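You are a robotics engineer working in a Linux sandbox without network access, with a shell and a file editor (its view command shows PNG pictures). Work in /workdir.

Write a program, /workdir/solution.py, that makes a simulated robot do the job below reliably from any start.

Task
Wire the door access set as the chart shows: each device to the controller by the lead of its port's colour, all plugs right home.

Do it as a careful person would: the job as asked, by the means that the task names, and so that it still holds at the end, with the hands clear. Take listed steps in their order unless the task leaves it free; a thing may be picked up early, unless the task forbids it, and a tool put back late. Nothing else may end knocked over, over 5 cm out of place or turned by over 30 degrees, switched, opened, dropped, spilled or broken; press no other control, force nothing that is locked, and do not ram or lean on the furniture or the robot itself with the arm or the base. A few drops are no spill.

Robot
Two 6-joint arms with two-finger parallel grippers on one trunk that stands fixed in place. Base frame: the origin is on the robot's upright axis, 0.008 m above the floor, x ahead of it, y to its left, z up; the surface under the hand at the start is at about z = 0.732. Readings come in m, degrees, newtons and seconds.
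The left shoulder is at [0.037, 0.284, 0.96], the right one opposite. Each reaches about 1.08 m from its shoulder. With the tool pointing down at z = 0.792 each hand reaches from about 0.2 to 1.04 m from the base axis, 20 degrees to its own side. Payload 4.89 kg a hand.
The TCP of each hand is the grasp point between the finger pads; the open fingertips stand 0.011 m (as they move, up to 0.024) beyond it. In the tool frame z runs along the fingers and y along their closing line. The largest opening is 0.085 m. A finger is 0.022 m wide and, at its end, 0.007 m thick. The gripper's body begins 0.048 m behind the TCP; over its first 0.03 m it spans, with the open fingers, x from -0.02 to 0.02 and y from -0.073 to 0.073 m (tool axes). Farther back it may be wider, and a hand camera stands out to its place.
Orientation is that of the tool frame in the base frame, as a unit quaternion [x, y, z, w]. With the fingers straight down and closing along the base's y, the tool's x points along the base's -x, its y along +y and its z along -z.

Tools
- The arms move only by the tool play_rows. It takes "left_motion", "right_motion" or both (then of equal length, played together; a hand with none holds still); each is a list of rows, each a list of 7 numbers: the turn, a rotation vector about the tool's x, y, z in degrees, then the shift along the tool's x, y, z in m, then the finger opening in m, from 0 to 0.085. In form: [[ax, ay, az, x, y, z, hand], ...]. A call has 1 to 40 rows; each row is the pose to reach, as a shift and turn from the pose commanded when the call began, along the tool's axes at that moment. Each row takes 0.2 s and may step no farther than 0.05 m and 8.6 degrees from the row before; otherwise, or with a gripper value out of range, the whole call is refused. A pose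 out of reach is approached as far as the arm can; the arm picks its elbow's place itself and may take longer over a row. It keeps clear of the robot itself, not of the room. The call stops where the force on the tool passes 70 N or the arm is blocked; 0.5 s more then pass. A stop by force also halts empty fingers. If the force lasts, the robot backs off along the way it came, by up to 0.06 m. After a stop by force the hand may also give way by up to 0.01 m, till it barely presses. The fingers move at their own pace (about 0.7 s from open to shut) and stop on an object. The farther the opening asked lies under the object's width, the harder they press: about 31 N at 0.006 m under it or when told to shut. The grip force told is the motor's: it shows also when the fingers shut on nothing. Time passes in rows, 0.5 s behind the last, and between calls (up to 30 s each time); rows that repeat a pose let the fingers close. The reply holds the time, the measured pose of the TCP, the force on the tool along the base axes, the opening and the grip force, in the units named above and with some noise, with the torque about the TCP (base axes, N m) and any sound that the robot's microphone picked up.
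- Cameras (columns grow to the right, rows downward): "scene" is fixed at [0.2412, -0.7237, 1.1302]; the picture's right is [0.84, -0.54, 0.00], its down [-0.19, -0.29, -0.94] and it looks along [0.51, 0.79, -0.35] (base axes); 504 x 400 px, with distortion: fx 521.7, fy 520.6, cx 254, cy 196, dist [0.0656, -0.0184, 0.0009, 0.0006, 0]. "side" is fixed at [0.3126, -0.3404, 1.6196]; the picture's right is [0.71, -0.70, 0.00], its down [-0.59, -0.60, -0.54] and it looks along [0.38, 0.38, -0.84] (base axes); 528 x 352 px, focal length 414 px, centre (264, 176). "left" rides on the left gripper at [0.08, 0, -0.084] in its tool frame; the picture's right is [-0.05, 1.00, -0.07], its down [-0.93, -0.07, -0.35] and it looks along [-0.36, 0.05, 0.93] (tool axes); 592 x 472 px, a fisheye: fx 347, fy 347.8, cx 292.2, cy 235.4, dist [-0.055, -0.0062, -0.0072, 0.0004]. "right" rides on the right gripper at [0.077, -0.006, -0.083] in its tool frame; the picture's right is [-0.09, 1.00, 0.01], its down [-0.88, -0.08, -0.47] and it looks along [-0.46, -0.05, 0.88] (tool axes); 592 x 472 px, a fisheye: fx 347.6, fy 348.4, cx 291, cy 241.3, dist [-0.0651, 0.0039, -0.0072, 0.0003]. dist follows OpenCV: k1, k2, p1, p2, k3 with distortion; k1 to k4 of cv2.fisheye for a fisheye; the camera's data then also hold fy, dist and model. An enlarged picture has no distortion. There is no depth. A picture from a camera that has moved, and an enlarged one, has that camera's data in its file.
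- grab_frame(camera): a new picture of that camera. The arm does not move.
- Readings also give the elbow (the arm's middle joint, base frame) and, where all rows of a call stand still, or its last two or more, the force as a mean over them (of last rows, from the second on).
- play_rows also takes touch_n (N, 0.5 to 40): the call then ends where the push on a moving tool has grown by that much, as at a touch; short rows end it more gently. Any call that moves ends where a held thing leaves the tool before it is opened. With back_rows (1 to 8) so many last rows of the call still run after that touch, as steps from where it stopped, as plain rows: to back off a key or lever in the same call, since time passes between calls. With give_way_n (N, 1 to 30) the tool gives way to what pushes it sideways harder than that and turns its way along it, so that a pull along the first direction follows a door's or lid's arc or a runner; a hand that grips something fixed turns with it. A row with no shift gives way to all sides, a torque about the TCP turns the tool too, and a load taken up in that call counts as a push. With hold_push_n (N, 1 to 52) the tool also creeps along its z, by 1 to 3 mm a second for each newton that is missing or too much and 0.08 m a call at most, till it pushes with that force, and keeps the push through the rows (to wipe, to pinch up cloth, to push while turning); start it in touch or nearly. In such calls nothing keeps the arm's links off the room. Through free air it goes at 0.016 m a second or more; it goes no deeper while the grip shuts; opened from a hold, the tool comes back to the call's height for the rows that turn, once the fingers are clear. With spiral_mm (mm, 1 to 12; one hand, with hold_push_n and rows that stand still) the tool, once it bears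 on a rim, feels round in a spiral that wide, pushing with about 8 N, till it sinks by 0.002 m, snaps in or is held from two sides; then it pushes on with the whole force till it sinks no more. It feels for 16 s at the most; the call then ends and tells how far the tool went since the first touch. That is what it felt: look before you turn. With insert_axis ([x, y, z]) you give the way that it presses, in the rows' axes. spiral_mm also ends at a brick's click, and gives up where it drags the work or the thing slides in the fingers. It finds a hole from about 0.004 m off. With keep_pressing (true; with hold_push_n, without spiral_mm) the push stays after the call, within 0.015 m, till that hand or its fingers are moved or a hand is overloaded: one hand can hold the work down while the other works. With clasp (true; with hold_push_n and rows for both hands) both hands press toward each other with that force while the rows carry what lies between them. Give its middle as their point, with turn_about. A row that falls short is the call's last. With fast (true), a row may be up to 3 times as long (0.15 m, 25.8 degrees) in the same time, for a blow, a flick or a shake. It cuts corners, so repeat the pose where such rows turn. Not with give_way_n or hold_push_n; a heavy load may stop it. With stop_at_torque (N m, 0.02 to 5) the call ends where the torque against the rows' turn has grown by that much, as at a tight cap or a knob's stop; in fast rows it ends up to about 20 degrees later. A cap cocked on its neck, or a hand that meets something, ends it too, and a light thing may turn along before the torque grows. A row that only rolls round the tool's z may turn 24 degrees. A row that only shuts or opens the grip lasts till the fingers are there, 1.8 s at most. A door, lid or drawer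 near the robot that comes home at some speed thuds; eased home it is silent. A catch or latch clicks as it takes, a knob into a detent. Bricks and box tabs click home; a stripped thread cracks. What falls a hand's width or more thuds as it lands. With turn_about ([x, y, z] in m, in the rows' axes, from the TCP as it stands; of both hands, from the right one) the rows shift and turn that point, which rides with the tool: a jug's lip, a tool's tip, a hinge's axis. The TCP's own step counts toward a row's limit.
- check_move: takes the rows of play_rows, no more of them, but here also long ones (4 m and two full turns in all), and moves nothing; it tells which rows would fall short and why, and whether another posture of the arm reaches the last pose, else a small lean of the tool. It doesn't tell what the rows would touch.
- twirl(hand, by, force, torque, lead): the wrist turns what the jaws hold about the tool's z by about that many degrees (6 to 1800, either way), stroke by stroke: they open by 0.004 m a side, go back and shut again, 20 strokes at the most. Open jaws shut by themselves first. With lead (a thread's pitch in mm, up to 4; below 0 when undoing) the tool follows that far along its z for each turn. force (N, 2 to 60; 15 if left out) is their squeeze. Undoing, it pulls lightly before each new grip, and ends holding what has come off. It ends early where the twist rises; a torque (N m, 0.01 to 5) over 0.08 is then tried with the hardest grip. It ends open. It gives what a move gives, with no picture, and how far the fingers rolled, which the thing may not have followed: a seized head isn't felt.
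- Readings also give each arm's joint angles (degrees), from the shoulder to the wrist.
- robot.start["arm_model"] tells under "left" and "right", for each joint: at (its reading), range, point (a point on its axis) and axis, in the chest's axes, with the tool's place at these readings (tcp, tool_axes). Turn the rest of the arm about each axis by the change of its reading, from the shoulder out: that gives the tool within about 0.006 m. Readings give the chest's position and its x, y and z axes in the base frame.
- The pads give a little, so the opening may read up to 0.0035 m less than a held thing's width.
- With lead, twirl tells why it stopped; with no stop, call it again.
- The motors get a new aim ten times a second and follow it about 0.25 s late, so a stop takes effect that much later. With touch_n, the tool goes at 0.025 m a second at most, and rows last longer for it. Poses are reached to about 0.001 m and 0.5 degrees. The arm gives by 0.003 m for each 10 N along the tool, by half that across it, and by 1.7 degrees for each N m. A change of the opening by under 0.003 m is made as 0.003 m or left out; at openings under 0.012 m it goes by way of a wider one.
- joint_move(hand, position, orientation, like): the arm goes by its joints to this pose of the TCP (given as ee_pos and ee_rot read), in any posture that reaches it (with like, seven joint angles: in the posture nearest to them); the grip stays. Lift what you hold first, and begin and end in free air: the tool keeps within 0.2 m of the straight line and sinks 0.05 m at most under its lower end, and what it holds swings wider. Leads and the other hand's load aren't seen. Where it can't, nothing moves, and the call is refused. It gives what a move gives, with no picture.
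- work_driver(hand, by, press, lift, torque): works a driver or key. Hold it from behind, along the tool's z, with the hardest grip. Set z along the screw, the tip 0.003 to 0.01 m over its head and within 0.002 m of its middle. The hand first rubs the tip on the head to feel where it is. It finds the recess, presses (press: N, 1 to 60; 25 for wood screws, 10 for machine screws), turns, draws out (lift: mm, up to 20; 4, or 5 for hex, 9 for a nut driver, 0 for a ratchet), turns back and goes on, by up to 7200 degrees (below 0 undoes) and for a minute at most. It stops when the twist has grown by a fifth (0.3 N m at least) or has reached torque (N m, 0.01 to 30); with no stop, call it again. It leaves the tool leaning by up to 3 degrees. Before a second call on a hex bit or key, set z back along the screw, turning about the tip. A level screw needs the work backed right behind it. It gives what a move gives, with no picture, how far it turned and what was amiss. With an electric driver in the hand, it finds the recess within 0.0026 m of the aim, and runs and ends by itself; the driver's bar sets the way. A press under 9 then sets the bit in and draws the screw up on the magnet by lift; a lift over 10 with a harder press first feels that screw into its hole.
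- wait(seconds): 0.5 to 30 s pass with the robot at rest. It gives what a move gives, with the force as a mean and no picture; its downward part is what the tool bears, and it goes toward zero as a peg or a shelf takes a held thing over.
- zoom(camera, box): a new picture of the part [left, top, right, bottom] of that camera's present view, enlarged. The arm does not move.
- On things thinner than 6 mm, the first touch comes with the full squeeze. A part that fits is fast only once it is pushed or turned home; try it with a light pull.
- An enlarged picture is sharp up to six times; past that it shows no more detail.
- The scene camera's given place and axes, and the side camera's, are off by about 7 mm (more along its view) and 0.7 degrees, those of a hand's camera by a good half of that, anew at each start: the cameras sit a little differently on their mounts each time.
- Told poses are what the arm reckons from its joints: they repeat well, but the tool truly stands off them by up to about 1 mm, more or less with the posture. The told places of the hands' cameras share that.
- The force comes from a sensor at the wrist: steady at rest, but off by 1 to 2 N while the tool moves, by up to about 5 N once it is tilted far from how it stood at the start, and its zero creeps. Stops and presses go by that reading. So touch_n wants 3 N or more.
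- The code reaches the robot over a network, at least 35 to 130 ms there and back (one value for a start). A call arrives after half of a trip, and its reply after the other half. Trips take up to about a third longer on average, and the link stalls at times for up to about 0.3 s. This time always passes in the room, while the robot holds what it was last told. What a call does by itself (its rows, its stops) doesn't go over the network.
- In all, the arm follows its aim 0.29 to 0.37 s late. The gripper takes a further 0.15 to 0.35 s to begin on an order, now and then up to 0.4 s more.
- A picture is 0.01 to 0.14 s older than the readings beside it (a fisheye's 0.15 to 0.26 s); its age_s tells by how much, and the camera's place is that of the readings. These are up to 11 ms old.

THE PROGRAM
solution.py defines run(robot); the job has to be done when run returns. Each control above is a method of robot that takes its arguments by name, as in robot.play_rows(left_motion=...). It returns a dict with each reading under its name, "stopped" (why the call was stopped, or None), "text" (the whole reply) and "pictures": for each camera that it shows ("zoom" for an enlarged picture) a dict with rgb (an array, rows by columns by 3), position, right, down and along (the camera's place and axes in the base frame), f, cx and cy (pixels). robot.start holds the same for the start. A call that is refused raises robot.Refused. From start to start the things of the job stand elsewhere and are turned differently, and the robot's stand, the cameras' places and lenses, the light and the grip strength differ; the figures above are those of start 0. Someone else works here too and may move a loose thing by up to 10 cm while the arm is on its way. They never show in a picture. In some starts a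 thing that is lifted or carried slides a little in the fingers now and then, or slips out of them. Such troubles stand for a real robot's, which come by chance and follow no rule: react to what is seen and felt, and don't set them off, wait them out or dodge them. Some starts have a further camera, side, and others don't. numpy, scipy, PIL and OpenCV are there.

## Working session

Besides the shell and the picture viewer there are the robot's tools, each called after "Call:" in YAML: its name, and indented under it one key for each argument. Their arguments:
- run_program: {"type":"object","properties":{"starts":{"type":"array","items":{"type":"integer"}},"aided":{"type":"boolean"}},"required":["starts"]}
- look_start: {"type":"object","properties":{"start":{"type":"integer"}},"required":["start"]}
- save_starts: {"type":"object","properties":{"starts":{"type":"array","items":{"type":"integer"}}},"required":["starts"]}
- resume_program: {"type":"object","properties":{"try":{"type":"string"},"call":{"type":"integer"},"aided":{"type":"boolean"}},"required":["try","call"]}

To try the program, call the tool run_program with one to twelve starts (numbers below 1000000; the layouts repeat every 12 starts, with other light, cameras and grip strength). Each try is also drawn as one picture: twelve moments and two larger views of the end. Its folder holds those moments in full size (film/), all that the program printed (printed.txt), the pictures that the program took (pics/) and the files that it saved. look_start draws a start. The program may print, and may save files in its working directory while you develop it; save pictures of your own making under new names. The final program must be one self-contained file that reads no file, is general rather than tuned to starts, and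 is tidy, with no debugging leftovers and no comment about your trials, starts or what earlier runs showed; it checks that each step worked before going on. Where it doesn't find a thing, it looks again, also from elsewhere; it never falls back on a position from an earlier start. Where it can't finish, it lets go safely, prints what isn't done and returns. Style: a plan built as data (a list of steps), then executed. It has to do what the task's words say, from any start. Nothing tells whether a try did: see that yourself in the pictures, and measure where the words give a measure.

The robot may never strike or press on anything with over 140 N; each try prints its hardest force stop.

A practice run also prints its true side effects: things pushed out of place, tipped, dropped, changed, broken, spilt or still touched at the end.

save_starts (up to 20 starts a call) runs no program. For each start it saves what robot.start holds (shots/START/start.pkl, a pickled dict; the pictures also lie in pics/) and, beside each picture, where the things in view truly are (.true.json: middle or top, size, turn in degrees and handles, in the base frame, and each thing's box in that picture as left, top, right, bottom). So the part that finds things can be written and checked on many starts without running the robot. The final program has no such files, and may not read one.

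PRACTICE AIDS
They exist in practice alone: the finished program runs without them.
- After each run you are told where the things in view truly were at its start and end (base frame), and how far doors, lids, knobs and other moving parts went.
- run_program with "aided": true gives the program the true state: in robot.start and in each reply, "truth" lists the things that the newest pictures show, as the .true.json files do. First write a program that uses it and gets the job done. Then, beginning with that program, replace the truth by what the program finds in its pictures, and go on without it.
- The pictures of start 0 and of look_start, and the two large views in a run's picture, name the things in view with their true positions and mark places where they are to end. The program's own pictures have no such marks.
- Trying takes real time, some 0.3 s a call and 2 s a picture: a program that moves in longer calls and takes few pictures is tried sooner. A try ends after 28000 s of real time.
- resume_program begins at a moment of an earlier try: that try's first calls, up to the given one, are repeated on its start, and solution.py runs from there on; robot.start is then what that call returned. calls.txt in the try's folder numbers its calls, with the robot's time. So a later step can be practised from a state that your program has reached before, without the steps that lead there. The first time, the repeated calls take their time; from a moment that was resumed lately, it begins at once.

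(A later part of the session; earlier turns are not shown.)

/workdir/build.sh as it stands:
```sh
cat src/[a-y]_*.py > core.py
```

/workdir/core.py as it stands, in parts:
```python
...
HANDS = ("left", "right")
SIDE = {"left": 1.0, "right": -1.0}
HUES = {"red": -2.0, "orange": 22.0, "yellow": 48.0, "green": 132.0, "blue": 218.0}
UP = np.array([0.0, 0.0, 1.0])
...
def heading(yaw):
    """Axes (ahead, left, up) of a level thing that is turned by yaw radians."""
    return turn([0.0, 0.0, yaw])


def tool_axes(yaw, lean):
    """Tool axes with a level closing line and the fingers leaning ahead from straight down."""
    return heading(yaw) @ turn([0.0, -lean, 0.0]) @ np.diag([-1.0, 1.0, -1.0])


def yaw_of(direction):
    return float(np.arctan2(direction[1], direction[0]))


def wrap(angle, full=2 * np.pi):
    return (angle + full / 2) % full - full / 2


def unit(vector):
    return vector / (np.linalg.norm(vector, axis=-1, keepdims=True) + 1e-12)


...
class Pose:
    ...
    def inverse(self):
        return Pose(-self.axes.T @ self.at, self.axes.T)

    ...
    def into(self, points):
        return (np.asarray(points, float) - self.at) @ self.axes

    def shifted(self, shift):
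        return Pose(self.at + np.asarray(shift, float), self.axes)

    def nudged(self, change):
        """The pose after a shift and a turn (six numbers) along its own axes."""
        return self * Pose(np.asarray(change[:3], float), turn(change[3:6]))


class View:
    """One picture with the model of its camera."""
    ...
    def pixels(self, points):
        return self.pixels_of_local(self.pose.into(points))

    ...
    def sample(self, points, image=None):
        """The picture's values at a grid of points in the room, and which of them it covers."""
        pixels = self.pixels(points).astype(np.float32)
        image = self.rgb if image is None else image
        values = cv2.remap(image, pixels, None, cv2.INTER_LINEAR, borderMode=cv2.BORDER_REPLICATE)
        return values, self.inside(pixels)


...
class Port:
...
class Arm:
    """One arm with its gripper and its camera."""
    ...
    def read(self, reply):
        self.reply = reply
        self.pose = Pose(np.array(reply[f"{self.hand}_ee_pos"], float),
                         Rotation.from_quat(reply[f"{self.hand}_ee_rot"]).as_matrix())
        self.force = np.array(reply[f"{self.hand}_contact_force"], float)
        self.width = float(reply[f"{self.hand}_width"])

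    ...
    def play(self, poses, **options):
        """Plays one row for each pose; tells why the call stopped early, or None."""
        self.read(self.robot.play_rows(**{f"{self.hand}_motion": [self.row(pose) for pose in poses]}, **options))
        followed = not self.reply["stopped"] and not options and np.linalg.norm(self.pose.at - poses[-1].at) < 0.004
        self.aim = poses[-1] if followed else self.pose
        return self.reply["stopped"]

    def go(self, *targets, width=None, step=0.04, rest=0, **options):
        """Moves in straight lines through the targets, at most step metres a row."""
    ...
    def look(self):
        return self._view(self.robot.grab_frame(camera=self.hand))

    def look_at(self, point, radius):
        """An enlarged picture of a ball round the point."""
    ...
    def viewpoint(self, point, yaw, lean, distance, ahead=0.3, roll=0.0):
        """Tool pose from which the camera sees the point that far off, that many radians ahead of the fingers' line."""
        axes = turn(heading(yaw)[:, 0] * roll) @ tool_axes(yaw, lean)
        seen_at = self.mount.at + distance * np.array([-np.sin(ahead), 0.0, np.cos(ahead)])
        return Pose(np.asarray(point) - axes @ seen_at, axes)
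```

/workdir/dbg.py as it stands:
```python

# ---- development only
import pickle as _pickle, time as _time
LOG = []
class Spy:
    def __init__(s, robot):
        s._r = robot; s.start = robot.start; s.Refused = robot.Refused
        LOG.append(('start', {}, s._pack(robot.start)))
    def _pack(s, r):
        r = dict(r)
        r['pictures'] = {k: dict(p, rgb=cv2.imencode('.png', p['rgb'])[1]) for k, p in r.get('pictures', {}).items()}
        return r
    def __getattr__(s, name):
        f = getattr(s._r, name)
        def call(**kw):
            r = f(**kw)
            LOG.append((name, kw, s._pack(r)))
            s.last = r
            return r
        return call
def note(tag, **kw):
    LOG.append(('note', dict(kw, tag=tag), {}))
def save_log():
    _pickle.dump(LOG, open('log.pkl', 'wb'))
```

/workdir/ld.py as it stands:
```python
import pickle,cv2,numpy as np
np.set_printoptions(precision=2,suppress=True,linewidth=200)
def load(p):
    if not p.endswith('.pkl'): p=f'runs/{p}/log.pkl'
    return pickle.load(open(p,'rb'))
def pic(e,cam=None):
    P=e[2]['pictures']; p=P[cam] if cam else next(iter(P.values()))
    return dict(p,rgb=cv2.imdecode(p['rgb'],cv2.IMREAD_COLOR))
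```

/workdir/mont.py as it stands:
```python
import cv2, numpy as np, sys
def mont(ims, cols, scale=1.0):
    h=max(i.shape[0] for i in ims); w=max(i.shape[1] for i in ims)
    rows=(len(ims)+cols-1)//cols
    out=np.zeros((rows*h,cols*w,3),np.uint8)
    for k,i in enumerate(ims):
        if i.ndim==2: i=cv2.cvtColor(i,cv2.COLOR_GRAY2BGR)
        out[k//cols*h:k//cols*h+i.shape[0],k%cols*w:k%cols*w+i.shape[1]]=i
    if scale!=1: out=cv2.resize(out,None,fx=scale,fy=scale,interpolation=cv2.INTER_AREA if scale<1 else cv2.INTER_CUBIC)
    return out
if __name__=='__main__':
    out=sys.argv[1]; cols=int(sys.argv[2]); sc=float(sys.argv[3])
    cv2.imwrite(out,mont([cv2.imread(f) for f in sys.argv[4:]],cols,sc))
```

```bash
cd /workdir; cat > src/c_plugs.py <<'E'

# ---------------------------------------------------------------- finding the plugs

BODY_HALF = np.array([0.0142, 0.008, 0.007])     # a plug's body; its x points to the tip
BODY_ROUNDING = 0.0013
BOOT_LENGTH = 0.012
TIP_LENGTH = {"red": 0.0095, "orange": 0.0095, "yellow": 0.013, "green": 0.014, "blue": 0.013}
FLAT_TIPS = ("yellow", "blue")
SATURATIONS = {"red": 0.67, "orange": 0.74, "yellow": 0.75, "green": 0.5, "blue": 0.6}
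BOX = np.array(list(itertools.product((-1.0, 1.0), repeat=3)))


class Palette:
    """The leads' colours as one camera shows them."""

    def __init__(self):
        self.hues, self.saturations = dict(HUES), dict(SATURATIONS)

    def masks(self, rgb):
        hue, saturation, value = np.moveaxis(cv2.cvtColor(np.float32(rgb), cv2.COLOR_RGB2HSV), -1, 0)
        off = np.array([abs(wrap(hue - own, 360)) for own in self.hues.values()])
        nearest, vivid = off.argmin(0), saturation * value > 10
        return {colour: (nearest == k) & vivid & (off[k] < (30 if colour in ("green", "blue") else 16))
                & (saturation > self.saturations[colour] - 0.2) for k, colour in enumerate(self.hues)}

    def learn(self, rgb):
        """Adapts to pixels that show nothing but leads and table."""
        hsv = cv2.cvtColor(np.float32(rgb), cv2.COLOR_RGB2HSV)
        for _ in range(3):
            for colour, mask in self.masks(rgb).items():
                mask = ndimage.binary_erosion(mask)
                if mask.sum() > 200:
                    self.hues[colour] = HUES[colour] + np.median(wrap(hsv[mask][:, 0] - HUES[colour], 360))
                    self.saturations[colour] = np.median(hsv[mask][:, 1])


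@dataclass
class Plug:
    colour: str
    pose: Pose
    quality: float = 0.0


def plug_template(yaw, slant, step, size):
    """Weights that answer to a lying plug's outline in a picture laid on the table."""
    def shadow(points):
        points = points @ heading(yaw).T
        flat = (points[:, :2] - points[:, 2:] * slant) / step + size // 2
        canvas = np.zeros((size, size), np.uint8)
        return cv2.fillConvexPoly(canvas, cv2.convexHull(np.int32(np.rint(flat[:, ::-1] * 8))), 1, shift=3)

    def grown(mask, by):
        return cv2.dilate(mask, cv2.getStructuringElement(cv2.MORPH_ELLIPSE, (2 * round(by / step) + 1,) * 2)) > 0

    body = shadow(BOX * (BODY_HALF - 0.0012))
    boot = shadow(BOX * [0.007, 0.0015, 0.001] - [BODY_HALF[0] + 0.007, 0, 0])
    border = grown(body, 0.005) & ~grown(body, 0.002) & ~grown(boot, 0.003)
    boot = (boot > 0) & (body == 0)
    return np.float32(0.75 * body / body.sum() + 0.25 * boot / max(boot.sum(), 1) - 0.9 * border / border.sum())


def spot_plugs(mask, grid, eye, colour):
    """Rough poses of the plugs in one colour's mask, which lies on a level grid seen from eye."""
    step = float(np.linalg.norm(grid[1, 0] - grid[0, 0]))
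    thick = cv2.distanceTransform(cv2.morphologyEx(np.uint8(mask), cv2.MORPH_CLOSE, np.ones((3, 3))), cv2.DIST_L2, 5)
    blobs = ndimage.label(ndimage.binary_dilation(thick > 0.0045 / step, iterations=round(0.008 / step)))[0]
    size = round(0.07 / step) | 1
    yaws = np.radians(np.arange(-180, 180, 6))
    found = []
    for part in ndimage.find_objects(blobs):
        part = tuple(slice(max(0, s.start - size // 2), s.stop + size // 2) for s in part)
        ray = grid[part].mean((0, 1)) - eye
        patch = np.float32(mask[part])
        scores = np.array([cv2.filter2D(patch, -1, plug_template(yaw, ray[:2] / ray[2], step, size),
                                        borderType=cv2.BORDER_CONSTANT) for yaw in yaws])
        best = scores.max(0)
        for row, column in np.argwhere((best == ndimage.maximum_filter(best, round(0.012 / step))) & (best > 0.45)):
            pose = Pose(grid[part][row, column], heading(yaws[scores[:, row, column].argmax()]))
            found.append(Plug(colour, pose, float(best[row, column])))
    return distinct(found)


def distinct(plugs):
    """The best plugs first, without those that would overlap a better one."""
    kept = []
    for plug in sorted(plugs, key=lambda plug: -plug.quality):
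        if not any((abs(other.pose.into(plug.pose.at)[:2]) < (0.024, 0.013)).all() for other in kept):
            kept.append(plug)
    return kept


def outline(view, pose, scale):
    """Points on the edges that form a plug's outline in a view, and the edges' directions, in the plug's frame."""
    corners = BOX * (BODY_HALF - BODY_ROUNDING) * scale
    ring = corners[ConvexHull(view.pixels(pose.out(corners))).vertices]
    points, directions = [], []
    for a, b in zip(ring, np.roll(ring, 1, axis=0)):
        shares = np.linspace(0.08, 0.92, int(np.linalg.norm(b - a) / 0.001))
        points += list(a + shares[:, None] * (b - a))
        directions += [unit(b - a)] * len(shares)
    return np.array(points), np.array(directions)


def outward(view, pose, points, directions):
    places = pose.out(points)
    normals = unit(np.cross(directions @ pose.axes.T, places - view.pose.at))
    return places, normals * np.sign(np.sum(normals * (places - pose.at), axis=1, keepdims=True))


def outline_rays(view, mask, pose, scale, reach):
    """Rays to the borders of the mask that lie within reach of the expected outline."""
    points, directions = outline(view, pose, scale)
    places, normals = outward(view, pose, points, directions)
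    step, pad = 0.00008, 8
    offsets = np.arange(-round(reach / step) - pad, round(reach / step) + pad + 1) * step
    lines = places[:, None] + normals[:, None] * (offsets + BODY_ROUNDING * scale)[None, :, None]
    inside, seen = view.sample(lines, mask)
    inside = ndimage.uniform_filter1d(inside, 5, axis=1) > 0.5
    border = (inside[:, :-1] & ~inside[:, 1:] & seen[:, 1:])[:, pad:-pad]
    nearest = np.where(border, abs(offsets[pad:-pad - 1]), 1.0).argmin(1) + pad
    rgb = np.float32(view.sample(lines)[0])
    slope = np.linalg.norm(ndimage.gaussian_filter1d(rgb, 1.2, axis=1, order=1), axis=2)
    near = nearest[:, None] + np.arange(-5, 7)
    weights = np.take_along_axis(slope, near, axis=1)
    weights = np.clip(weights - weights.max(1, keepdims=True) / 2, 0, None) + 1e-9
    edges = places + normals * ((weights * offsets[near]).sum(1) / weights.sum(1) + BODY_ROUNDING * scale)[:, None]
    keep = border.any(1)
    return points[keep], directions[keep], unit(edges - view.pose.at)[keep], len(points)


def fit_plug(shots, guess, spread, scale, reaches=(0.003, 0.002, 0.001, 0.0005)):
    """Fits a plug's body to its outline in the shots (view, mask); spread tells how far the guess may be off."""
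    change, spread = np.zeros(6), np.asarray(spread)
    share = 0.0
    for reach in reaches:
        edges = [(view, *outline_rays(view, mask, guess.pose.nudged(change * spread), scale, reach))
                 for view, mask in shots]

        def misfits(scaled):
            pose, result = guess.pose.nudged(scaled * spread), []
            for view, points, directions, rays, _ in edges:
                places, normals = outward(view, pose, points, directions)
                depths = np.linalg.norm(places - view.pose.at, axis=1)
                result.append(np.sum(normals * rays, axis=1) * depths - BODY_ROUNDING * scale)
            return np.concatenate(result)

        def residuals(scaled):
            misfit = misfits(scaled)
            return np.r_[misfit / np.sqrt(1 + (misfit / (0.35 * reach)) ** 2) / max(0.0002, 0.25 * reach), scaled]

        change = least_squares(residuals, change, method="lm", max_nfev=100).x
        share = np.sum(abs(misfits(change)) < 0.0003) / sum(edge[-1] for edge in edges)
    return Plug(guess.colour, guess.pose.nudged(change * spread), float(share))


def level_grid(low, high, z, step):
    x, y = np.meshgrid(np.arange(low[0], high[0], step), np.arange(low[1], high[1], step), indexing="ij")
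    return np.stack([x, y, np.full_like(x, z)], -1)

E
sh build.sh; cat > t5.py <<'E'
from ld import *
import core,time
from core import *
pal=Palette()
D=[]
for s in (0,8):
    L=load(f'data/cal{s}.pkl')
    n=[e[1] for e in L if e[1].get('tag')=='ports'][0]
    I=[i for i,e in enumerate(L) if e[1].get('tag')=='plug']
    for i,j in zip(I[::2],I[1::2]):
        t=L[i][1]['truth']; h=L[i+1][1]['camera']; col=t['name'].split()[0]; c=np.array(t['centre'])
        V=[View(pic(L[k+1]),h,n['fixes'][h]) for k in (i,j)]
        t0=time.time()
        g=level_grid(c-0.06,c+0.06,n['ports'][0][2][2]-0.0265,0.001)
        rgb,seen=V[0].sample(g)
        P=spot_plugs(pal.masks(rgb)[col]&seen,g,V[0].pose.at,col)
        p=min(P,key=lambda p:np.linalg.norm(p.pose.at-c)); t1=time.time()
        shots=[(v,np.float32(pal.masks(cv2.GaussianBlur(v.rgb,(0,0),1))[col])) for v in V]
        q=fit_plug(shots,p,[.003,.003,.003,.2,.1,.1],n['scale'])
        e=Rotation.from_matrix(q.pose.axes).as_euler('ZYX',degrees=True); e[0]-=t['yaw']+90
        print(s,h[0],col,len(P),'%.2f %.2f'%(p.quality,q.quality),(q.pose.out([(TIP_LENGTH[col]-BOOT_LENGTH)/2,0,0])-c)*1000,e,'z %.4f'%q.pose.at[2],'%.2f %.2f'%(t1-t0,time.time()-t1))
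        D.append((s,shots,q,n['scale']))
for s0 in (0,8):
    DD=[d for d in D if d[0]==s0]
    E=[[(v,*outline_rays(v,m,q.pose,sc,0.0006)) for v,m in shots] for s,shots,q,sc in DD]
    def res(x):
        out=[]
        for k,((s,shots,q,sc),ee) in enumerate(zip(DD,E)):
            pose=q.pose.nudged(x[4+6*k:10+6*k]*0.001)
            for v,pts,dirs,rays,_ in ee:
                r=BODY_ROUNDING+x[3]*.001
                pl,no=outward(v,pose,pts/(BODY_HALF-BODY_ROUNDING)*(BODY_HALF+x[:3]*.001-r),dirs)
                out.append((np.sum(no*rays,1)*np.linalg.norm(pl-v.pose.at,axis=1)-r*sc)*1000)
        return np.concatenate(out)
    r=least_squares(res,np.zeros(4+6*len(DD)),loss='cauchy',f_scale=0.1)
    print(BODY_HALF*1000+r.x[:3],BODY_ROUNDING*1000+r.x[3],np.median(abs(r.fun)))
E
python3 t5.py
```

```text
0 l blue 2 1.00 0.72 [-0.09 -0.47 -1.45] [ 0.41 -0.14 -4.97] z 0.7376 0.25 0.35
0 l blue 2 1.00 0.69 [-0.44 -0.35 -0.79] [ 0.48 -1.76  0.39] z 0.7382 0.13 0.15
0 l red 1 0.98 0.68 [-0.09 -0.08 -1.54] [-0.4  -6.26 -0.89] z 0.7376 0.08 0.15
0 l red 1 0.98 0.70 [ 0.27  0.93 -0.72] [-0.95 -3.56  0.43] z 0.7384 0.09 0.17
0 l yellow 2 1.00 0.87 [-1.08 -0.18  0.8 ] [0.45 3.02 0.1 ] z 0.7398 0.17 0.13
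0 r green 2 0.99 0.79 [-0.71 -0.49 -0.23] [-0.09  0.96  1.68] z 0.7388 0.10 0.15
0 r orange 2 1.00 0.82 [-0.04 -0.03 -1.97] [-0.24 -3.18  0.12] z 0.7371 0.09 0.19
0 r green 2 1.00 0.81 [-0.66  0.07 -0.3 ] [-0.07 -0.12  1.82] z 0.7387 0.09 0.15
0 r orange 2 0.98 0.80 [-0.32 -0.35 -0.07] [0.35 1.27 1.32] z 0.7389 0.08 0.14
0 r yellow 3 1.00 0.79 [-0.6  -0.42 -0.94] [-0.04 -0.02  2.62] z 0.7381 0.21 0.15
8 l blue 2 0.99 0.61 [ 0.07 -0.34  0.6 ] [-0.33  0.06  0.64] z 0.7386 0.09 0.23
8 l blue 2 1.00 0.62 [-0.94 -0.24  0.68] [ 0.27 -0.02  0.32] z 0.7387 0.09 0.17
8 l red 2 0.99 0.75 [ 0.13 -0.61  0.24] [ 0.41 -1.05 -4.16] z 0.7383 0.08 0.13
8 l red 2 0.99 0.74 [-0.52 -0.51  0.23] [ 0.04  0.5  -4.15] z 0.7382 0.09 0.14
8 l yellow 2 0.98 0.81 [-0.93 -0.84 -0.31] [-0.23  2.53 -0.51] z 0.7387 0.08 0.15
8 r green 2 0.98 0.71 [-0.81  0.28  0.52] [ 0.18 -1.59  3.01] z 0.7385 0.09 0.21
8 r green 1 0.99 0.63 [-0.07  0.54 -0.39] [ 0.03  0.27 -1.01] z 0.7376 0.09 0.15
8 r orange 4 0.97 0.82 [ 0.12 -0.71  0.24] [-0.51  2.14  0.11] z 0.7382 0.09 0.15
8 r orange 2 1.00 0.70 [-1.47  0.48  0.72] [ 0.42 -0.36  2.19] z 0.7387 0.09 0.15
8 r yellow 2 1.00 0.75 [ 0.25  0.02 -0.66] [0.01 0.26 3.51] z 0.7373 0.09 0.16
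[14.73  8.05  7.06] 1.9033714221245654 0.03573560820242165
[14.78  8.07  7.  ] 1.9148979552304946 0.025921759029638336
```

```bash
cd /workdir; sed -i 's/\[0.0142, 0.008, 0.007\]/[0.0149, 0.008, 0.007]/; s/BODY_ROUNDING = 0.0013/BODY_ROUNDING = 0.0019/' src/c_plugs.py; sh build.sh; python3 t5.py
```

```text
0 l blue 1 1.00 0.91 [-0.91 -0.15 -0.53] [ 0.75 -0.88  0.01] z 0.7385 0.08 0.20
0 l blue 2 1.00 0.78 [-0.71 -0.53 -0.81] [0.36 0.07 0.98] z 0.7382 0.08 0.14
0 l red 1 0.96 0.58 [-1.74  0.45  0.5 ] [ 0.58 -0.11  0.55] z 0.7395 0.08 0.23
0 l red 1 0.97 0.85 [ 0.33  0.83 -0.71] [-0.33  0.19 -0.64] z 0.7383 0.10 0.13
0 l yellow 2 0.99 0.90 [-1.41 -0.04  0.58] [ 0.48  1.13 -0.14] z 0.7396 0.16 0.16
0 r green 2 0.99 0.90 [-1.41 -0.58  0.13] [0.03 0.78 1.21] z 0.7391 0.09 0.11
0 r orange 2 1.00 0.72 [-0.77 -0.08 -1.42] [ 0.54 -1.86  1.51] z 0.7376 0.08 0.14
0 r green 2 1.00 0.91 [-1.46 -0.15  0.36] [ 0.02  1.35 -0.07] z 0.7394 0.08 0.17
0 r orange 2 0.97 0.90 [-0.97 -0.46  0.23] [0.39 1.03 0.92] z 0.7392 0.09 0.12
0 r yellow 3 1.00 0.91 [-1.3  -0.49 -0.53] [0.16 0.57 2.01] z 0.7385 0.17 0.22
8 l blue 2 0.98 0.90 [-0.34 -0.71  0.9 ] [-0.24 -0.07  0.74] z 0.7389 0.08 0.11
8 l blue 1 0.96 0.88 [-1.31 -0.65  1.02] [ 0.48 -0.35  0.53] z 0.7390 0.08 0.11
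8 l red 2 0.97 0.91 [-0.6  -0.66  0.69] [ 0.25  0.11 -0.39] z 0.7387 0.08 0.14
8 l red 2 0.97 0.90 [-1.23 -0.63  0.68] [ 0.05  0.34 -0.92] z 0.7387 0.09 0.15
8 l yellow 2 0.98 0.90 [-1.51 -0.71 -0.05] [-0.27  2.42 -0.26] z 0.7390 0.09 0.11
8 r green 2 0.97 0.90 [-1.01  0.25  0.6 ] [0.38 0.97 1.35] z 0.7386 0.09 0.12
8 r green 1 0.97 0.84 [-0.44  0.96 -0.1 ] [-0.15 -0.09 -1.32] z 0.7379 0.08 0.12
8 r orange 4 0.96 0.89 [-0.54 -0.9   0.66] [-0.48  2.47  0.19] z 0.7386 0.09 0.13
8 r orange 2 0.98 0.72 [-0.65  0.39  0.42] [ 0.21 -1.2   2.71] z 0.7384 0.08 0.20
8 r yellow 2 0.99 0.91 [-0.64  0.05 -0.19] [-0.21 -0.16  0.83] z 0.7378 0.09 0.17
[15.06  8.07  7.16] 2.3068808712625177 0.030957490351510557
[15.    8.08  7.1 ] 2.215934562809886 0.027307845406970628
```

```bash
cd /workdir; python3 - <<'E'
from ld import *
L=load('data/cal0.pkl')
n=[e[1] for e in L if e[1].get('tag')=='ports'][0]
open('k0.py','w').write('PORTS=[Port(c,Pose(np.array(a),np.array(R)),o) for c,o,a,R in %r]\nFIX=%r\nSCALE=%r\n'%([(c,o,a.tolist(),R.tolist()) for c,o,a,R in n['ports']],{h:f.tolist() for h,f in n['fixes'].items()},float(n['scale'])))
E
cat > e3.py <<'E'
def extra(a):
    return [l for l in a.reply['text'].split('\n') if not l.startswith(('left_', 'right_', 'chest', 'clock', 'left joints', 'right joints'))]
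def show(tag, a, ref):
    d = ref.into(a.pose.at) * 1000
    print(tag, 't', a.reply['clock'], np.round(d, 1), 'F', np.round(a.force @ ref.axes, 1), 'T', a.reply[a.hand + '_wrist_torque'], 'w', a.width, a.reply[a.hand + '_grasp_force'], extra(a))
def eul(R): return np.round(Rotation.from_matrix(R).as_euler('ZYX', degrees=True), 1)
pal = Palette()
def shot(v, col): return (v, np.float32(pal.masks(cv2.GaussianBlur(v.rgb, (0, 0), 1))[col]))
def pick(a, col, c, lean, table=0.732):
    c = np.array(c)
    a.go(a.viewpoint(c, 0, 0.15, 0.2, 0.1), width=0.04, rest=1)
    v = a.look_at(c, 0.05)
    g = level_grid(c - 0.06, c + 0.06, table + 0.007, 0.001)
    rgb, seen = v.sample(g)
    p = min(spot_plugs(pal.masks(rgb)[col] & seen, g, v.pose.at, col), key=lambda p: np.linalg.norm(p.pose.at - c))
    p = fit_plug([shot(v, col)], p, [.003, .003, .0005, .02, .02, .1], SCALE)
    yaw = yaw_of(p.pose.axes[:, 0]); R = tool_axes(yaw, lean)
    tip = np.r_[p.pose.at[:2], table + 0.0012 + 0.011 * np.sin(lean)]
    G = Pose(tip - 0.024 * R[:, 2], R); ref = Pose(G.at, heading(yaw))
    a.go(G.shifted([0, 0, 0.03]), width=0.028)
    a.go(G, step=0.005, touch_n=5); show('down', a, ref)
    v = a.look_at(p.pose.at, 0.028)
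    q = fit_plug([shot(v, col)], p, [.002, .002, .002, .05, .05, .05], SCALE); print(' pre', np.round(p.pose.into(q.pose.at) * 1000, 2), eul(p.pose.axes.T @ q.pose.axes), q.quality)
    a.go(a.aim, width=0.0, rest=2); show('shut', a, ref)
    v = a.look_at(p.pose.at, 0.028)
    q = fit_plug([shot(v, col)], p, [.002, .002, .002, .05, .05, .05], SCALE); print(' shut', np.round(p.pose.into(q.pose.at) * 1000, 2), eul(p.pose.axes.T @ q.pose.axes), q.quality)
    held = a.pose.inverse() * q.pose; print(' held', np.round(held.at * 1000, 1))
    a.go(G.shifted([0, 0, 0.05]), step=0.015); show('up', a, ref)
    return held
def inhand(a, col, held):
    p = Plug(col, a.pose * held)
    v = a.look_at(p.pose.at, 0.028)
    q = fit_plug([shot(v, col)], p, [.002, .002, .002, .05, .1, .05], SCALE); print(' inhand', np.round(p.pose.into(q.pose.at) * 1000, 2), eul(p.pose.axes.T @ q.pose.axes), round(q.quality, 2))
    return q
E
cat > e4.py <<'E'
def run(robot):
    robot = Spy(robot)
    try:
        arms = {h: Arm(robot, h) for h in HANDS}
        for h in HANDS:
            arms[h].fix = np.array(FIX[h]); arms[h].go(Pose(np.array([0.62, 0.42 * SIDE[h], 1.0]), tool_axes(0, 0.3)))
        a = arms['left']
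        for lean, w in ((0, 0.028), (0.44, 0.028), (0.44, 0.014)):
            P = Pose(np.array([0.72, 0.36, 0.77]), tool_axes(0, lean)); ref = Pose(np.array([0.72, 0.36, 0.732]), np.eye(3))
            a.go(P, width=w); a.go(P.shifted([0, 0, -0.025]), step=0.001, touch_n=4); show('touch', a, ref)
            a.read(robot.wait(seconds=0.5)); show('  wait', a, ref)
        a.go(P.shifted([0, 0, 0.05]))
        lean = 0.44
        for h, col, c, k, mode in (('left', 'blue', [0.794, 0.266, 0.739], 1, 'rows'), ('left', 'blue', [0.77, 0.19, 0.739], 3, 'spiral'), ('right', 'green', [0.695, -0.313, 0.739], 8, 'rows'), ('right', 'orange', [0.768, -0.161, 0.739], 6, 'spiral')):
            a = arms[h]; port = PORTS[k].pose
            held = pick(a, col, c, lean)
            home = Pose(port.out([-0.015 * SCALE, 0, 0]), port.axes) * held.inverse()
            R = tool_axes(yaw_of(port.axes[:, 0]), lean); home = Pose(port.out([-0.015 * SCALE, 0, 0]) - R @ held.at, R)
            ref = Pose(home.at, port.axes); ax = port.axes[:, 0]
            a.go(home.shifted(-0.04 * ax + 0.02 * UP), home.shifted(-0.02 * ax), step=0.015, rest=2); show('front', a, ref)
            inhand(a, col, held)
            if mode == 'rows':
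                for d in (-15, -12, -9, -6, -3, 0, 2, 4, 6):
                    a.go(home.shifted(d * 0.001 * ax), step=0.002, rest=2); show('  at %d' % d, a, ref)
                    if -a.force @ ax > 30: break
            else:
                a.go(home.shifted(-0.015 * ax))
                a.play([a.aim] * 5, hold_push_n=25, spiral_mm=3, insert_axis=(a.aim.axes.T @ ax).tolist()); show('spiral', a, ref)
            q = inhand(a, col, held); print(' in port', np.round(port.into(q.pose.at) * 1000, 2), eul(port.axes.T @ q.pose.axes))
            a.aim = a.pose
            a.go(a.aim, width=0.03, rest=2); show('open', a, ref)
            a.go(a.aim.shifted(0.05 * UP - 0.01 * ax), step=0.02)
            a.go(a.viewpoint(port.at, 0, 0.15, 0.2, 0.1)); a.look_at(port.at, 0.04); a.look()
            a.go(Pose(np.array([0.7, 0.35 * SIDE[h], 0.95]), tool_axes(0, 0.3)))
    finally:
        save_log()
E
cat core.py dbg.py k0.py e3.py e4.py > solution.py
```

```text
(no output)
```

Call:
run_program:
  starts: [0]
  aided: true

```text
start 0: the program ran to its end; ended at 157 s after 101 calls; force stops 0; side effects: none; picture: runs/006_start0/film.png
truly, at the start (base frame, m): blue lead middle [0.678, 0.205, 0.735]; blue plug middle [0.794, 0.266, 0.739], turned -85.0 degrees; blue plug middle [0.77, 0.198, 0.739], turned -59.0 degrees; red lead middle [0.61, 0.044, 0.735]; red plug middle [0.701, 0.04, 0.739], turned -130.0 degrees; red plug middle [0.698, -0.055, 0.739], turned -147.0 degrees; yellow lead middle [0.717, -0.066, 0.735]; yellow plug middle [0.822, -0.072, 0.739], turned -114.0 degrees; yellow plug middle [0.824, -0.101, 0.739], turned -89.0 degrees; orange lead middle [0.665, -0.238, 0.735]; orange plug middle [0.768, -0.161, 0.739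], turned -82.0 degrees; orange plug middle [0.772, -0.277, 0.739], turned -78.0 degrees; green lead middle [0.569, -0.288, 0.733]; green plug middle [0.663, -0.233, 0.739], turned -85.0 degrees; green plug middle [0.695, -0.313, 0.739], turned -85.0 degrees
truly, at the end (base frame, m): blue lead middle [0.77, -0.002, 0.759]; blue plug middle [0.844, 0.094, 0.766], turned -92.0 degrees; blue plug middle [0.84, -0.034, 0.767], turned -91.0 degrees; red lead middle [0.6, 0.03, 0.735]; red plug middle [0.67, -0.009, 0.739], turned -147.0 degrees; red plug middle [0.695, -0.053, 0.739], turned -136.0 degrees; yellow lead middle [0.716, -0.071, 0.735]; yellow plug middle [0.822, -0.072, 0.739], turned -114.0 degrees; yellow plug middle [0.824, -0.101, 0.739], turned -88.0 degrees; orange lead middle [0.704, -0.209, 0.745]; orange plug middle [0.833, -0.151, 0.767], turned -92.0 degrees; orange plug middle [0.784, -0.282, 0.739], turned -92.0 degrees; green lead middle [0.681, -0.293, 0.743]; green plug middle [0.692, -0.164, 0.739], turned -36.0 degrees; green plug middle [0.831, -0.305, 0.766], turned -92.0 degrees
 commanded pose now lies on the row's line, as far along as the tool got"]
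 pre [ 1.13 -0.07 -0.74] [-0.1 -0.8 -1.1] 0.9347826086956522
shut t 100.2 [-0.6 -0.3  2.8] F [-0.9  0.4  2.7] T [0.02, -0.16, 0.01] w 0.0156 30.9 []
 shut [-0.68 -0.57  0.23] [-0.9  0.5 -1.3] 0.4891304347826087
 held [ 0.6 -0.2 25.2]
up t 101.9 [-0.3  0.6 49.1] F [-0.7 -0.3 -0.8] T [0.03, -0.17, 0.02] w 0.0156 31.2 []
front t 104.9 [-20.    0.3  -0.8] F [-0.9 -0.2 -0.1] T [0.0, -0.17, 0.02] w 0.0156 30.6 []
 inhand [ 0.65 -0.45 -0.21] [ 0.2 -0.7  0.6] 0.68
  at -15 t 106.8 [-15.1  -0.3  -0.6] F [-1.  -0.2 -0.4] T [0.0, -0.21, 0.03] w 0.0156 30.5 []
  at -12 t 108.3 [-12.5   0.1   0. ] F [-3.2  0.7  0.5] T [0.02, -0.27, 0.06] w 0.0156 30.6 []
  at -9 t 109.9 [-10.8   0.2   0.1] F [-6.6  0.2  2.6] T [0.03, -0.18, 0.06] w 0.0156 31.0 []
  at -6 t 111.5 [-8.   0.2  0.1] F [-6.6  1.   2.9] T [-0.02, -0.24, 0.07] w 0.0156 30.4 []
  at -3 t 113.0 [-6.4  0.1  0.1] F [-11.5   0.1   3.8] T [0.07, -0.15, 0.08] w 0.0156 30.9 []
  at 0 t 114.6 [-5.3  0.3  0.2] F [-16.9  -0.8   4.4] T [0.06, -0.06, 0.06] w 0.0156 31.0 []
  at 2 t 116.5 [-0.4 -0.1  0.2] F [-24.7  -0.4   5.3] T [0.0, 0.14, -0.03] w 0.0156 30.8 ['heard: snap']
  at 4 t 118.1 [-0.2  0.   0.2] F [-30.7  -1.8   6.2] T [-0.01, 0.24, -0.02] w 0.0156 30.8 []
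 inhand [-1.49  0.22  1.39] [1.8 0.1 0.2] 0.65
 in port [-16.75   0.21   1.49] [ 0.7  1.8 -0.5]
open t 120.9 [-0.2 -0.1  0.2] F [-0.8 -0.3 -0.4] T [0.01, -0.17, 0.06] w 0.0297 0.1 []
down t 131.4 [-0.6  0.  -0.6] F [-0.7 -0.1  0.2] T [0.04, -0.14, 0.02] w 0.0275 0.1 []
 pre [ 0.43 -0.13 -0.25] [-0.   0.1 -0.7] 0.9239130434782609
shut t 133.5 [-0.7 -0.  -0.6] F [-0.9 -0.2  0.6] T [0.04, -0.15, 0.04] w 0.0156 31.4 []
 shut [ 0.96 -0.73 -0.57] [ 0.3 -0.5 -0.2] 0.8043478260869565
 held [-2.2 -0.6 23.6]
up t 135.2 [-1.1 -0.5 49.7] F [-0.9 -0.2 -0.5] T [0.04, -0.17, 0.0] w 0.0156 30.7 []
front t 137.2 [-20.7  -0.4   0. ] F [-1.1 -0.4 -0.1] T [0.03, -0.2, 0.03] w 0.0156 31.2 []
 inhand [ 2.84  0.28 -1.66] [ 0.5 -2.  -0.4] 0.76
spiral t 149.3 [ 2.6 -0.2  2.4] F [-2.6 -0.8  0.8] T [-0.01, -0.15, 0.02] w 0.0156 30.5 ['the right tool went since the first touch: [0.0091, -0.0006, 0.0025]', 'stopped in row 5 (right hand): it sank and bears again, or is held from two sides; the commanded pose is now the measured one']
 inhand [ 1.62  0.6  -0.66] [ 0.5 -3.9 -0.2] 0.64
 in port [-13.62   0.26   0.05] [0.4 3.5 0.3]
open t 151.3 [ 2.6 -0.2  2.4] F [-0.8 -0.3 -0.1] T [0.03, -0.15, 0.03] w 0.0297 0.0 []
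```

```bash
cd /workdir; head -38 runs/006_start0/printed.txt | cut -c1-330; cat > pv.py <<'E'
import sys
from ld import *
from mont import mont
L=load(sys.argv[1]); I=[i for i,e in enumerate(L) if e[0] in('zoom','grab_frame')]
sel=eval(sys.argv[2]); ims=[]
for k in sel:
    im=pic(L[I[k]])['rgb'][::-1,::-1,::-1].copy(); im=np.uint8(255*(im/255.)**0.8); cv2.putText(im,str(k),(5,25),0,0.9,(255,255,255),2); ims.append(im)
cv2.imwrite('v/a.png',mont(ims,int(sys.argv[3]),float(sys.argv[4])))
E
python3 pv.py 006_start0 "[k for k in range(28) if k%7>1]" 5 0.6
```

```text
touch t 10.4 [ 0.7 -0.3 23.6] F [ 1.2 -0.8  1.9] T [0.13, 0.15, 0.02] w 0.0284 0.3 ["stopped in row 19 (left hand): the force on the tool changed by as much as was asked; the commanded pose now lies on the row's line, as far along as the tool got"]
  wait t 11.4 [ 0.7 -0.3 23.6] F [ 1.1 -0.7  1.8] T [0.12, 0.16, 0.03] w 0.0284 0.1 []
touch t 16.9 [-0.7  0.3 25.9] F [-0.6 -0.1  1.6] T [0.04, -0.05, 0.0] w 0.0284 0.0 ["stopped in row 16 (left hand): the force on the tool changed by as much as was asked; the commanded pose now lies on the row's line, as far along as the tool got"]
  wait t 18.0 [-0.7  0.3 25.9] F [-1.3  0.4  1. ] T [-0.02, -0.11, -0.02] w 0.0284 0.1 []
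touch t 23.2 [ 0.4  0.  26.5] F [-1.7  0.7  1.4] T [-0.06, -0.16, -0.04] w 0.0143 0.1 ["stopped in row 15 (left hand): the force on the tool changed by as much as was asked; the commanded pose now lies on the row's line, as far along as the tool got"]
  wait t 24.2 [ 0.5  0.  26.5] F [-1.4  0.4  0.8] T [-0.04, -0.14, -0.02] w 0.0143 0.1 []
down t 30.9 [0.1 0.1 0.6] F [-1.2  1.1  1.2] T [-0.11, -0.09, -0.06] w 0.0284 0.1 []
 pre [ 0.31  0.26 -0.12] [-0.   0.4 -0.7] 0.8043478260869565
shut t 32.8 [-0.   0.1  0.6] F [-0.8  0.7  1.7] T [-0.07, -0.02, -0.04] w 0.0156 30.6 []
 shut [-0.48  0.8   0.58] [3.4 0.9 0.8] 0.4782608695652174
 held [-0.   0.9 22.9]
up t 34.6 [ 0.2  0.1 50.5] F [-0.9  0.5 -0.1] T [-0.03, -0.1, -0.06] w 0.0156 30.6 []
front t 38.6 [-20.2  -0.    0.2] F [-1.3  1.2  0.5] T [-0.14, -0.13, -0.08] w 0.0156 31.1 []
 inhand [-0.27 -1.07 -0.1 ] [-5.1  0.3 -1.2] 0.63
  at -15 t 40.5 [-14.8   0.1   0.5] F [-1.4  0.1  0. ] T [0.01, -0.16, -0.01] w 0.0156 30.9 []
  at -12 t 42.1 [-11.9   0.    0.5] F [-3.2  1.9  1.2] T [0.04, -0.13, 0.05] w 0.0156 30.3 []
  at -9 t 43.6 [-10.    0.3   0.5] F [-6.5  4.2  3.7] T [-0.04, -0.16, 0.05] w 0.0156 30.5 []
  at -6 t 45.2 [-7.   0.4  0.7] F [-6.9  4.4  1.6] T [-0.16, -0.08, -0.04] w 0.0156 30.8 []
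  at -3 t 46.8 [-5.5  0.2  0.9] F [-12.3   4.    3.8] T [0.0, -0.03, 0.05] w 0.0156 30.8 []
  at 0 t 48.3 [-2.7  0.2  0.7] F [-11.7   5.3   3.5] T [-0.04, -0.08, 0.04] w 0.0156 30.1 []
  at 2 t 49.9 [-1.   0.3  0.6] F [-11.6   3.7   3.1] T [0.02, -0.12, 0.06] w 0.0156 31.1 ['heard: snap']
  at 4 t 51.6 [-0.7  0.3  0.7] F [-19.5   6.5   4.5] T [0.03, -0.03, -0.02] w 0.0156 31.0 []
  at 6 t 53.6 [0.9 0.5 0.3] F [-35.1   8.9   6.7] T [0.21, 0.43, 0.0] w 0.0156 30.9 []
 inhand [ 0.49 -0.02 -0.67] [ 0.3 -1.8  0.5] 0.7
 in port [-13.69   0.46  -0.59] [ 3.8 -0.   2.5]
open t 56.8 [0.9 0.5 0.4] F [-1.6  0.   0.9] T [0.02, -0.16, -0.02] w 0.0297 0.0 []
down t 69.5 [-0.2 -0.8  0.8] F [-0.1 -1.   1.8] T [-0.03, 0.19, 0.08] w 0.0275 0.1 []
 pre [-0.22 -0.12 -0.45] [-0.2  0.6 -0.1] 0.5869565217391305
shut t 71.4 [-0.2 -0.8  0.7] F [-0.5 -0.7  1.1] T [0.03, 0.14, 0.05] w 0.0161 30.6 []
 shut [ 1.01 -0.06 -1.03] [ 1.   0.  -0.1] 0.6739130434782609
 held [-1.1  0.8 24.8]
up t 73.2 [-0.1  0.5 49.7] F [ 0.3 -0.8  0. ] T [-0.01, 0.16, 0.04] w 0.0161 30.7 []
front t 77.5 [-19.4   0.5  -0.8] F [-0.9  0.3  0.2] T [0.01, -0.1, -0.02] w 0.0161 30.8 []
 inhand [-0.38 -0.27  0.36] [0.5 0.1 0.1] 0.62
spiral t 83.7 [ 2.7 -0.  -0. ] F [-3.2  0.4  1.4] T [0.02, -0.1, -0.02] w 0.0156 30.5 ['the left tool went since the first touch: [0.0071, -0.0006, 0.0009]', 'heard: snap', 'stopped in row 5 (left hand): it sank and bears again, or is held from two sides; the commanded pose is now the measured one']
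 inhand [ 0.04 -0.67  0.58] [ 0.3 -1.4  0.6] 0.62
 in port [-13.31  -0.29  -0.13] [1.7 1.5 1.2]
open t 85.9 [ 2.7 -0.  -0. ] F [-1.3  0.5  0.6] T [-0.04, -0.12, -0.04] w 0.0297 0.1 []
```

View /workdir/v/a.png

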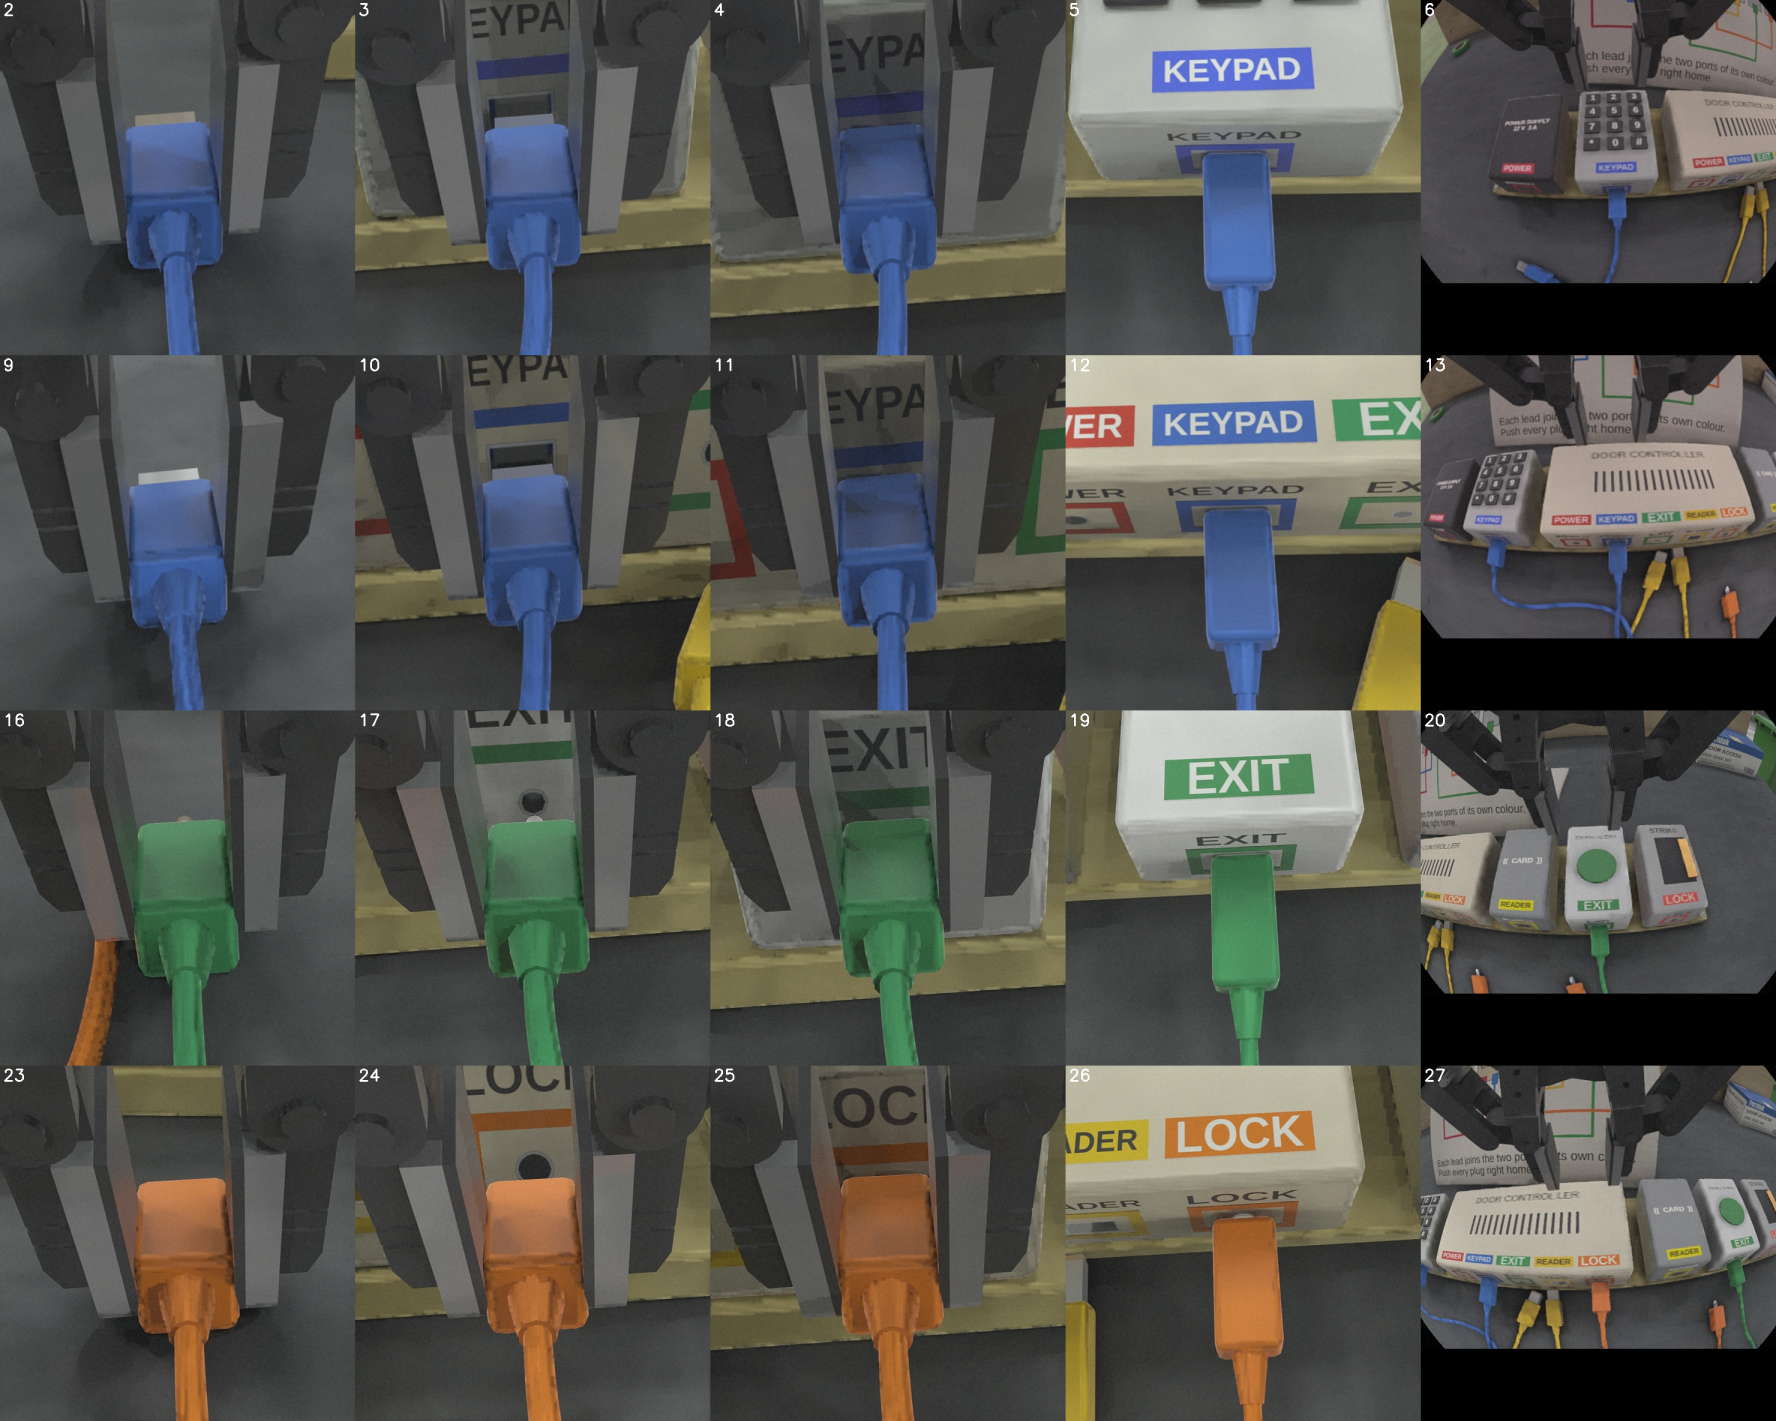

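```bash
cd /workdir; cp runs/006_start0/log.pkl data/ins0.pkl; python3 - <<'E'
from ld import *
from mont import mont
L=load('data/ins0.pkl'); I=[i for i,e in enumerate(L) if e[0] in('zoom','grab_frame')]
ims=[]
for k in (1,2,16,22,23,26):
    im=pic(L[I[k]])['rgb'][::-1,::-1,::-1][170:500,185:435]; ims.append(np.uint8(255*(im/255.)**0.8))
cv2.imwrite('v/a.png',mont(ims,3,2))
E
python3 mont.py v/b.png 4 0.8 $(ls runs/006_start0/film/* | head -12)
```

```text
(no output)
```

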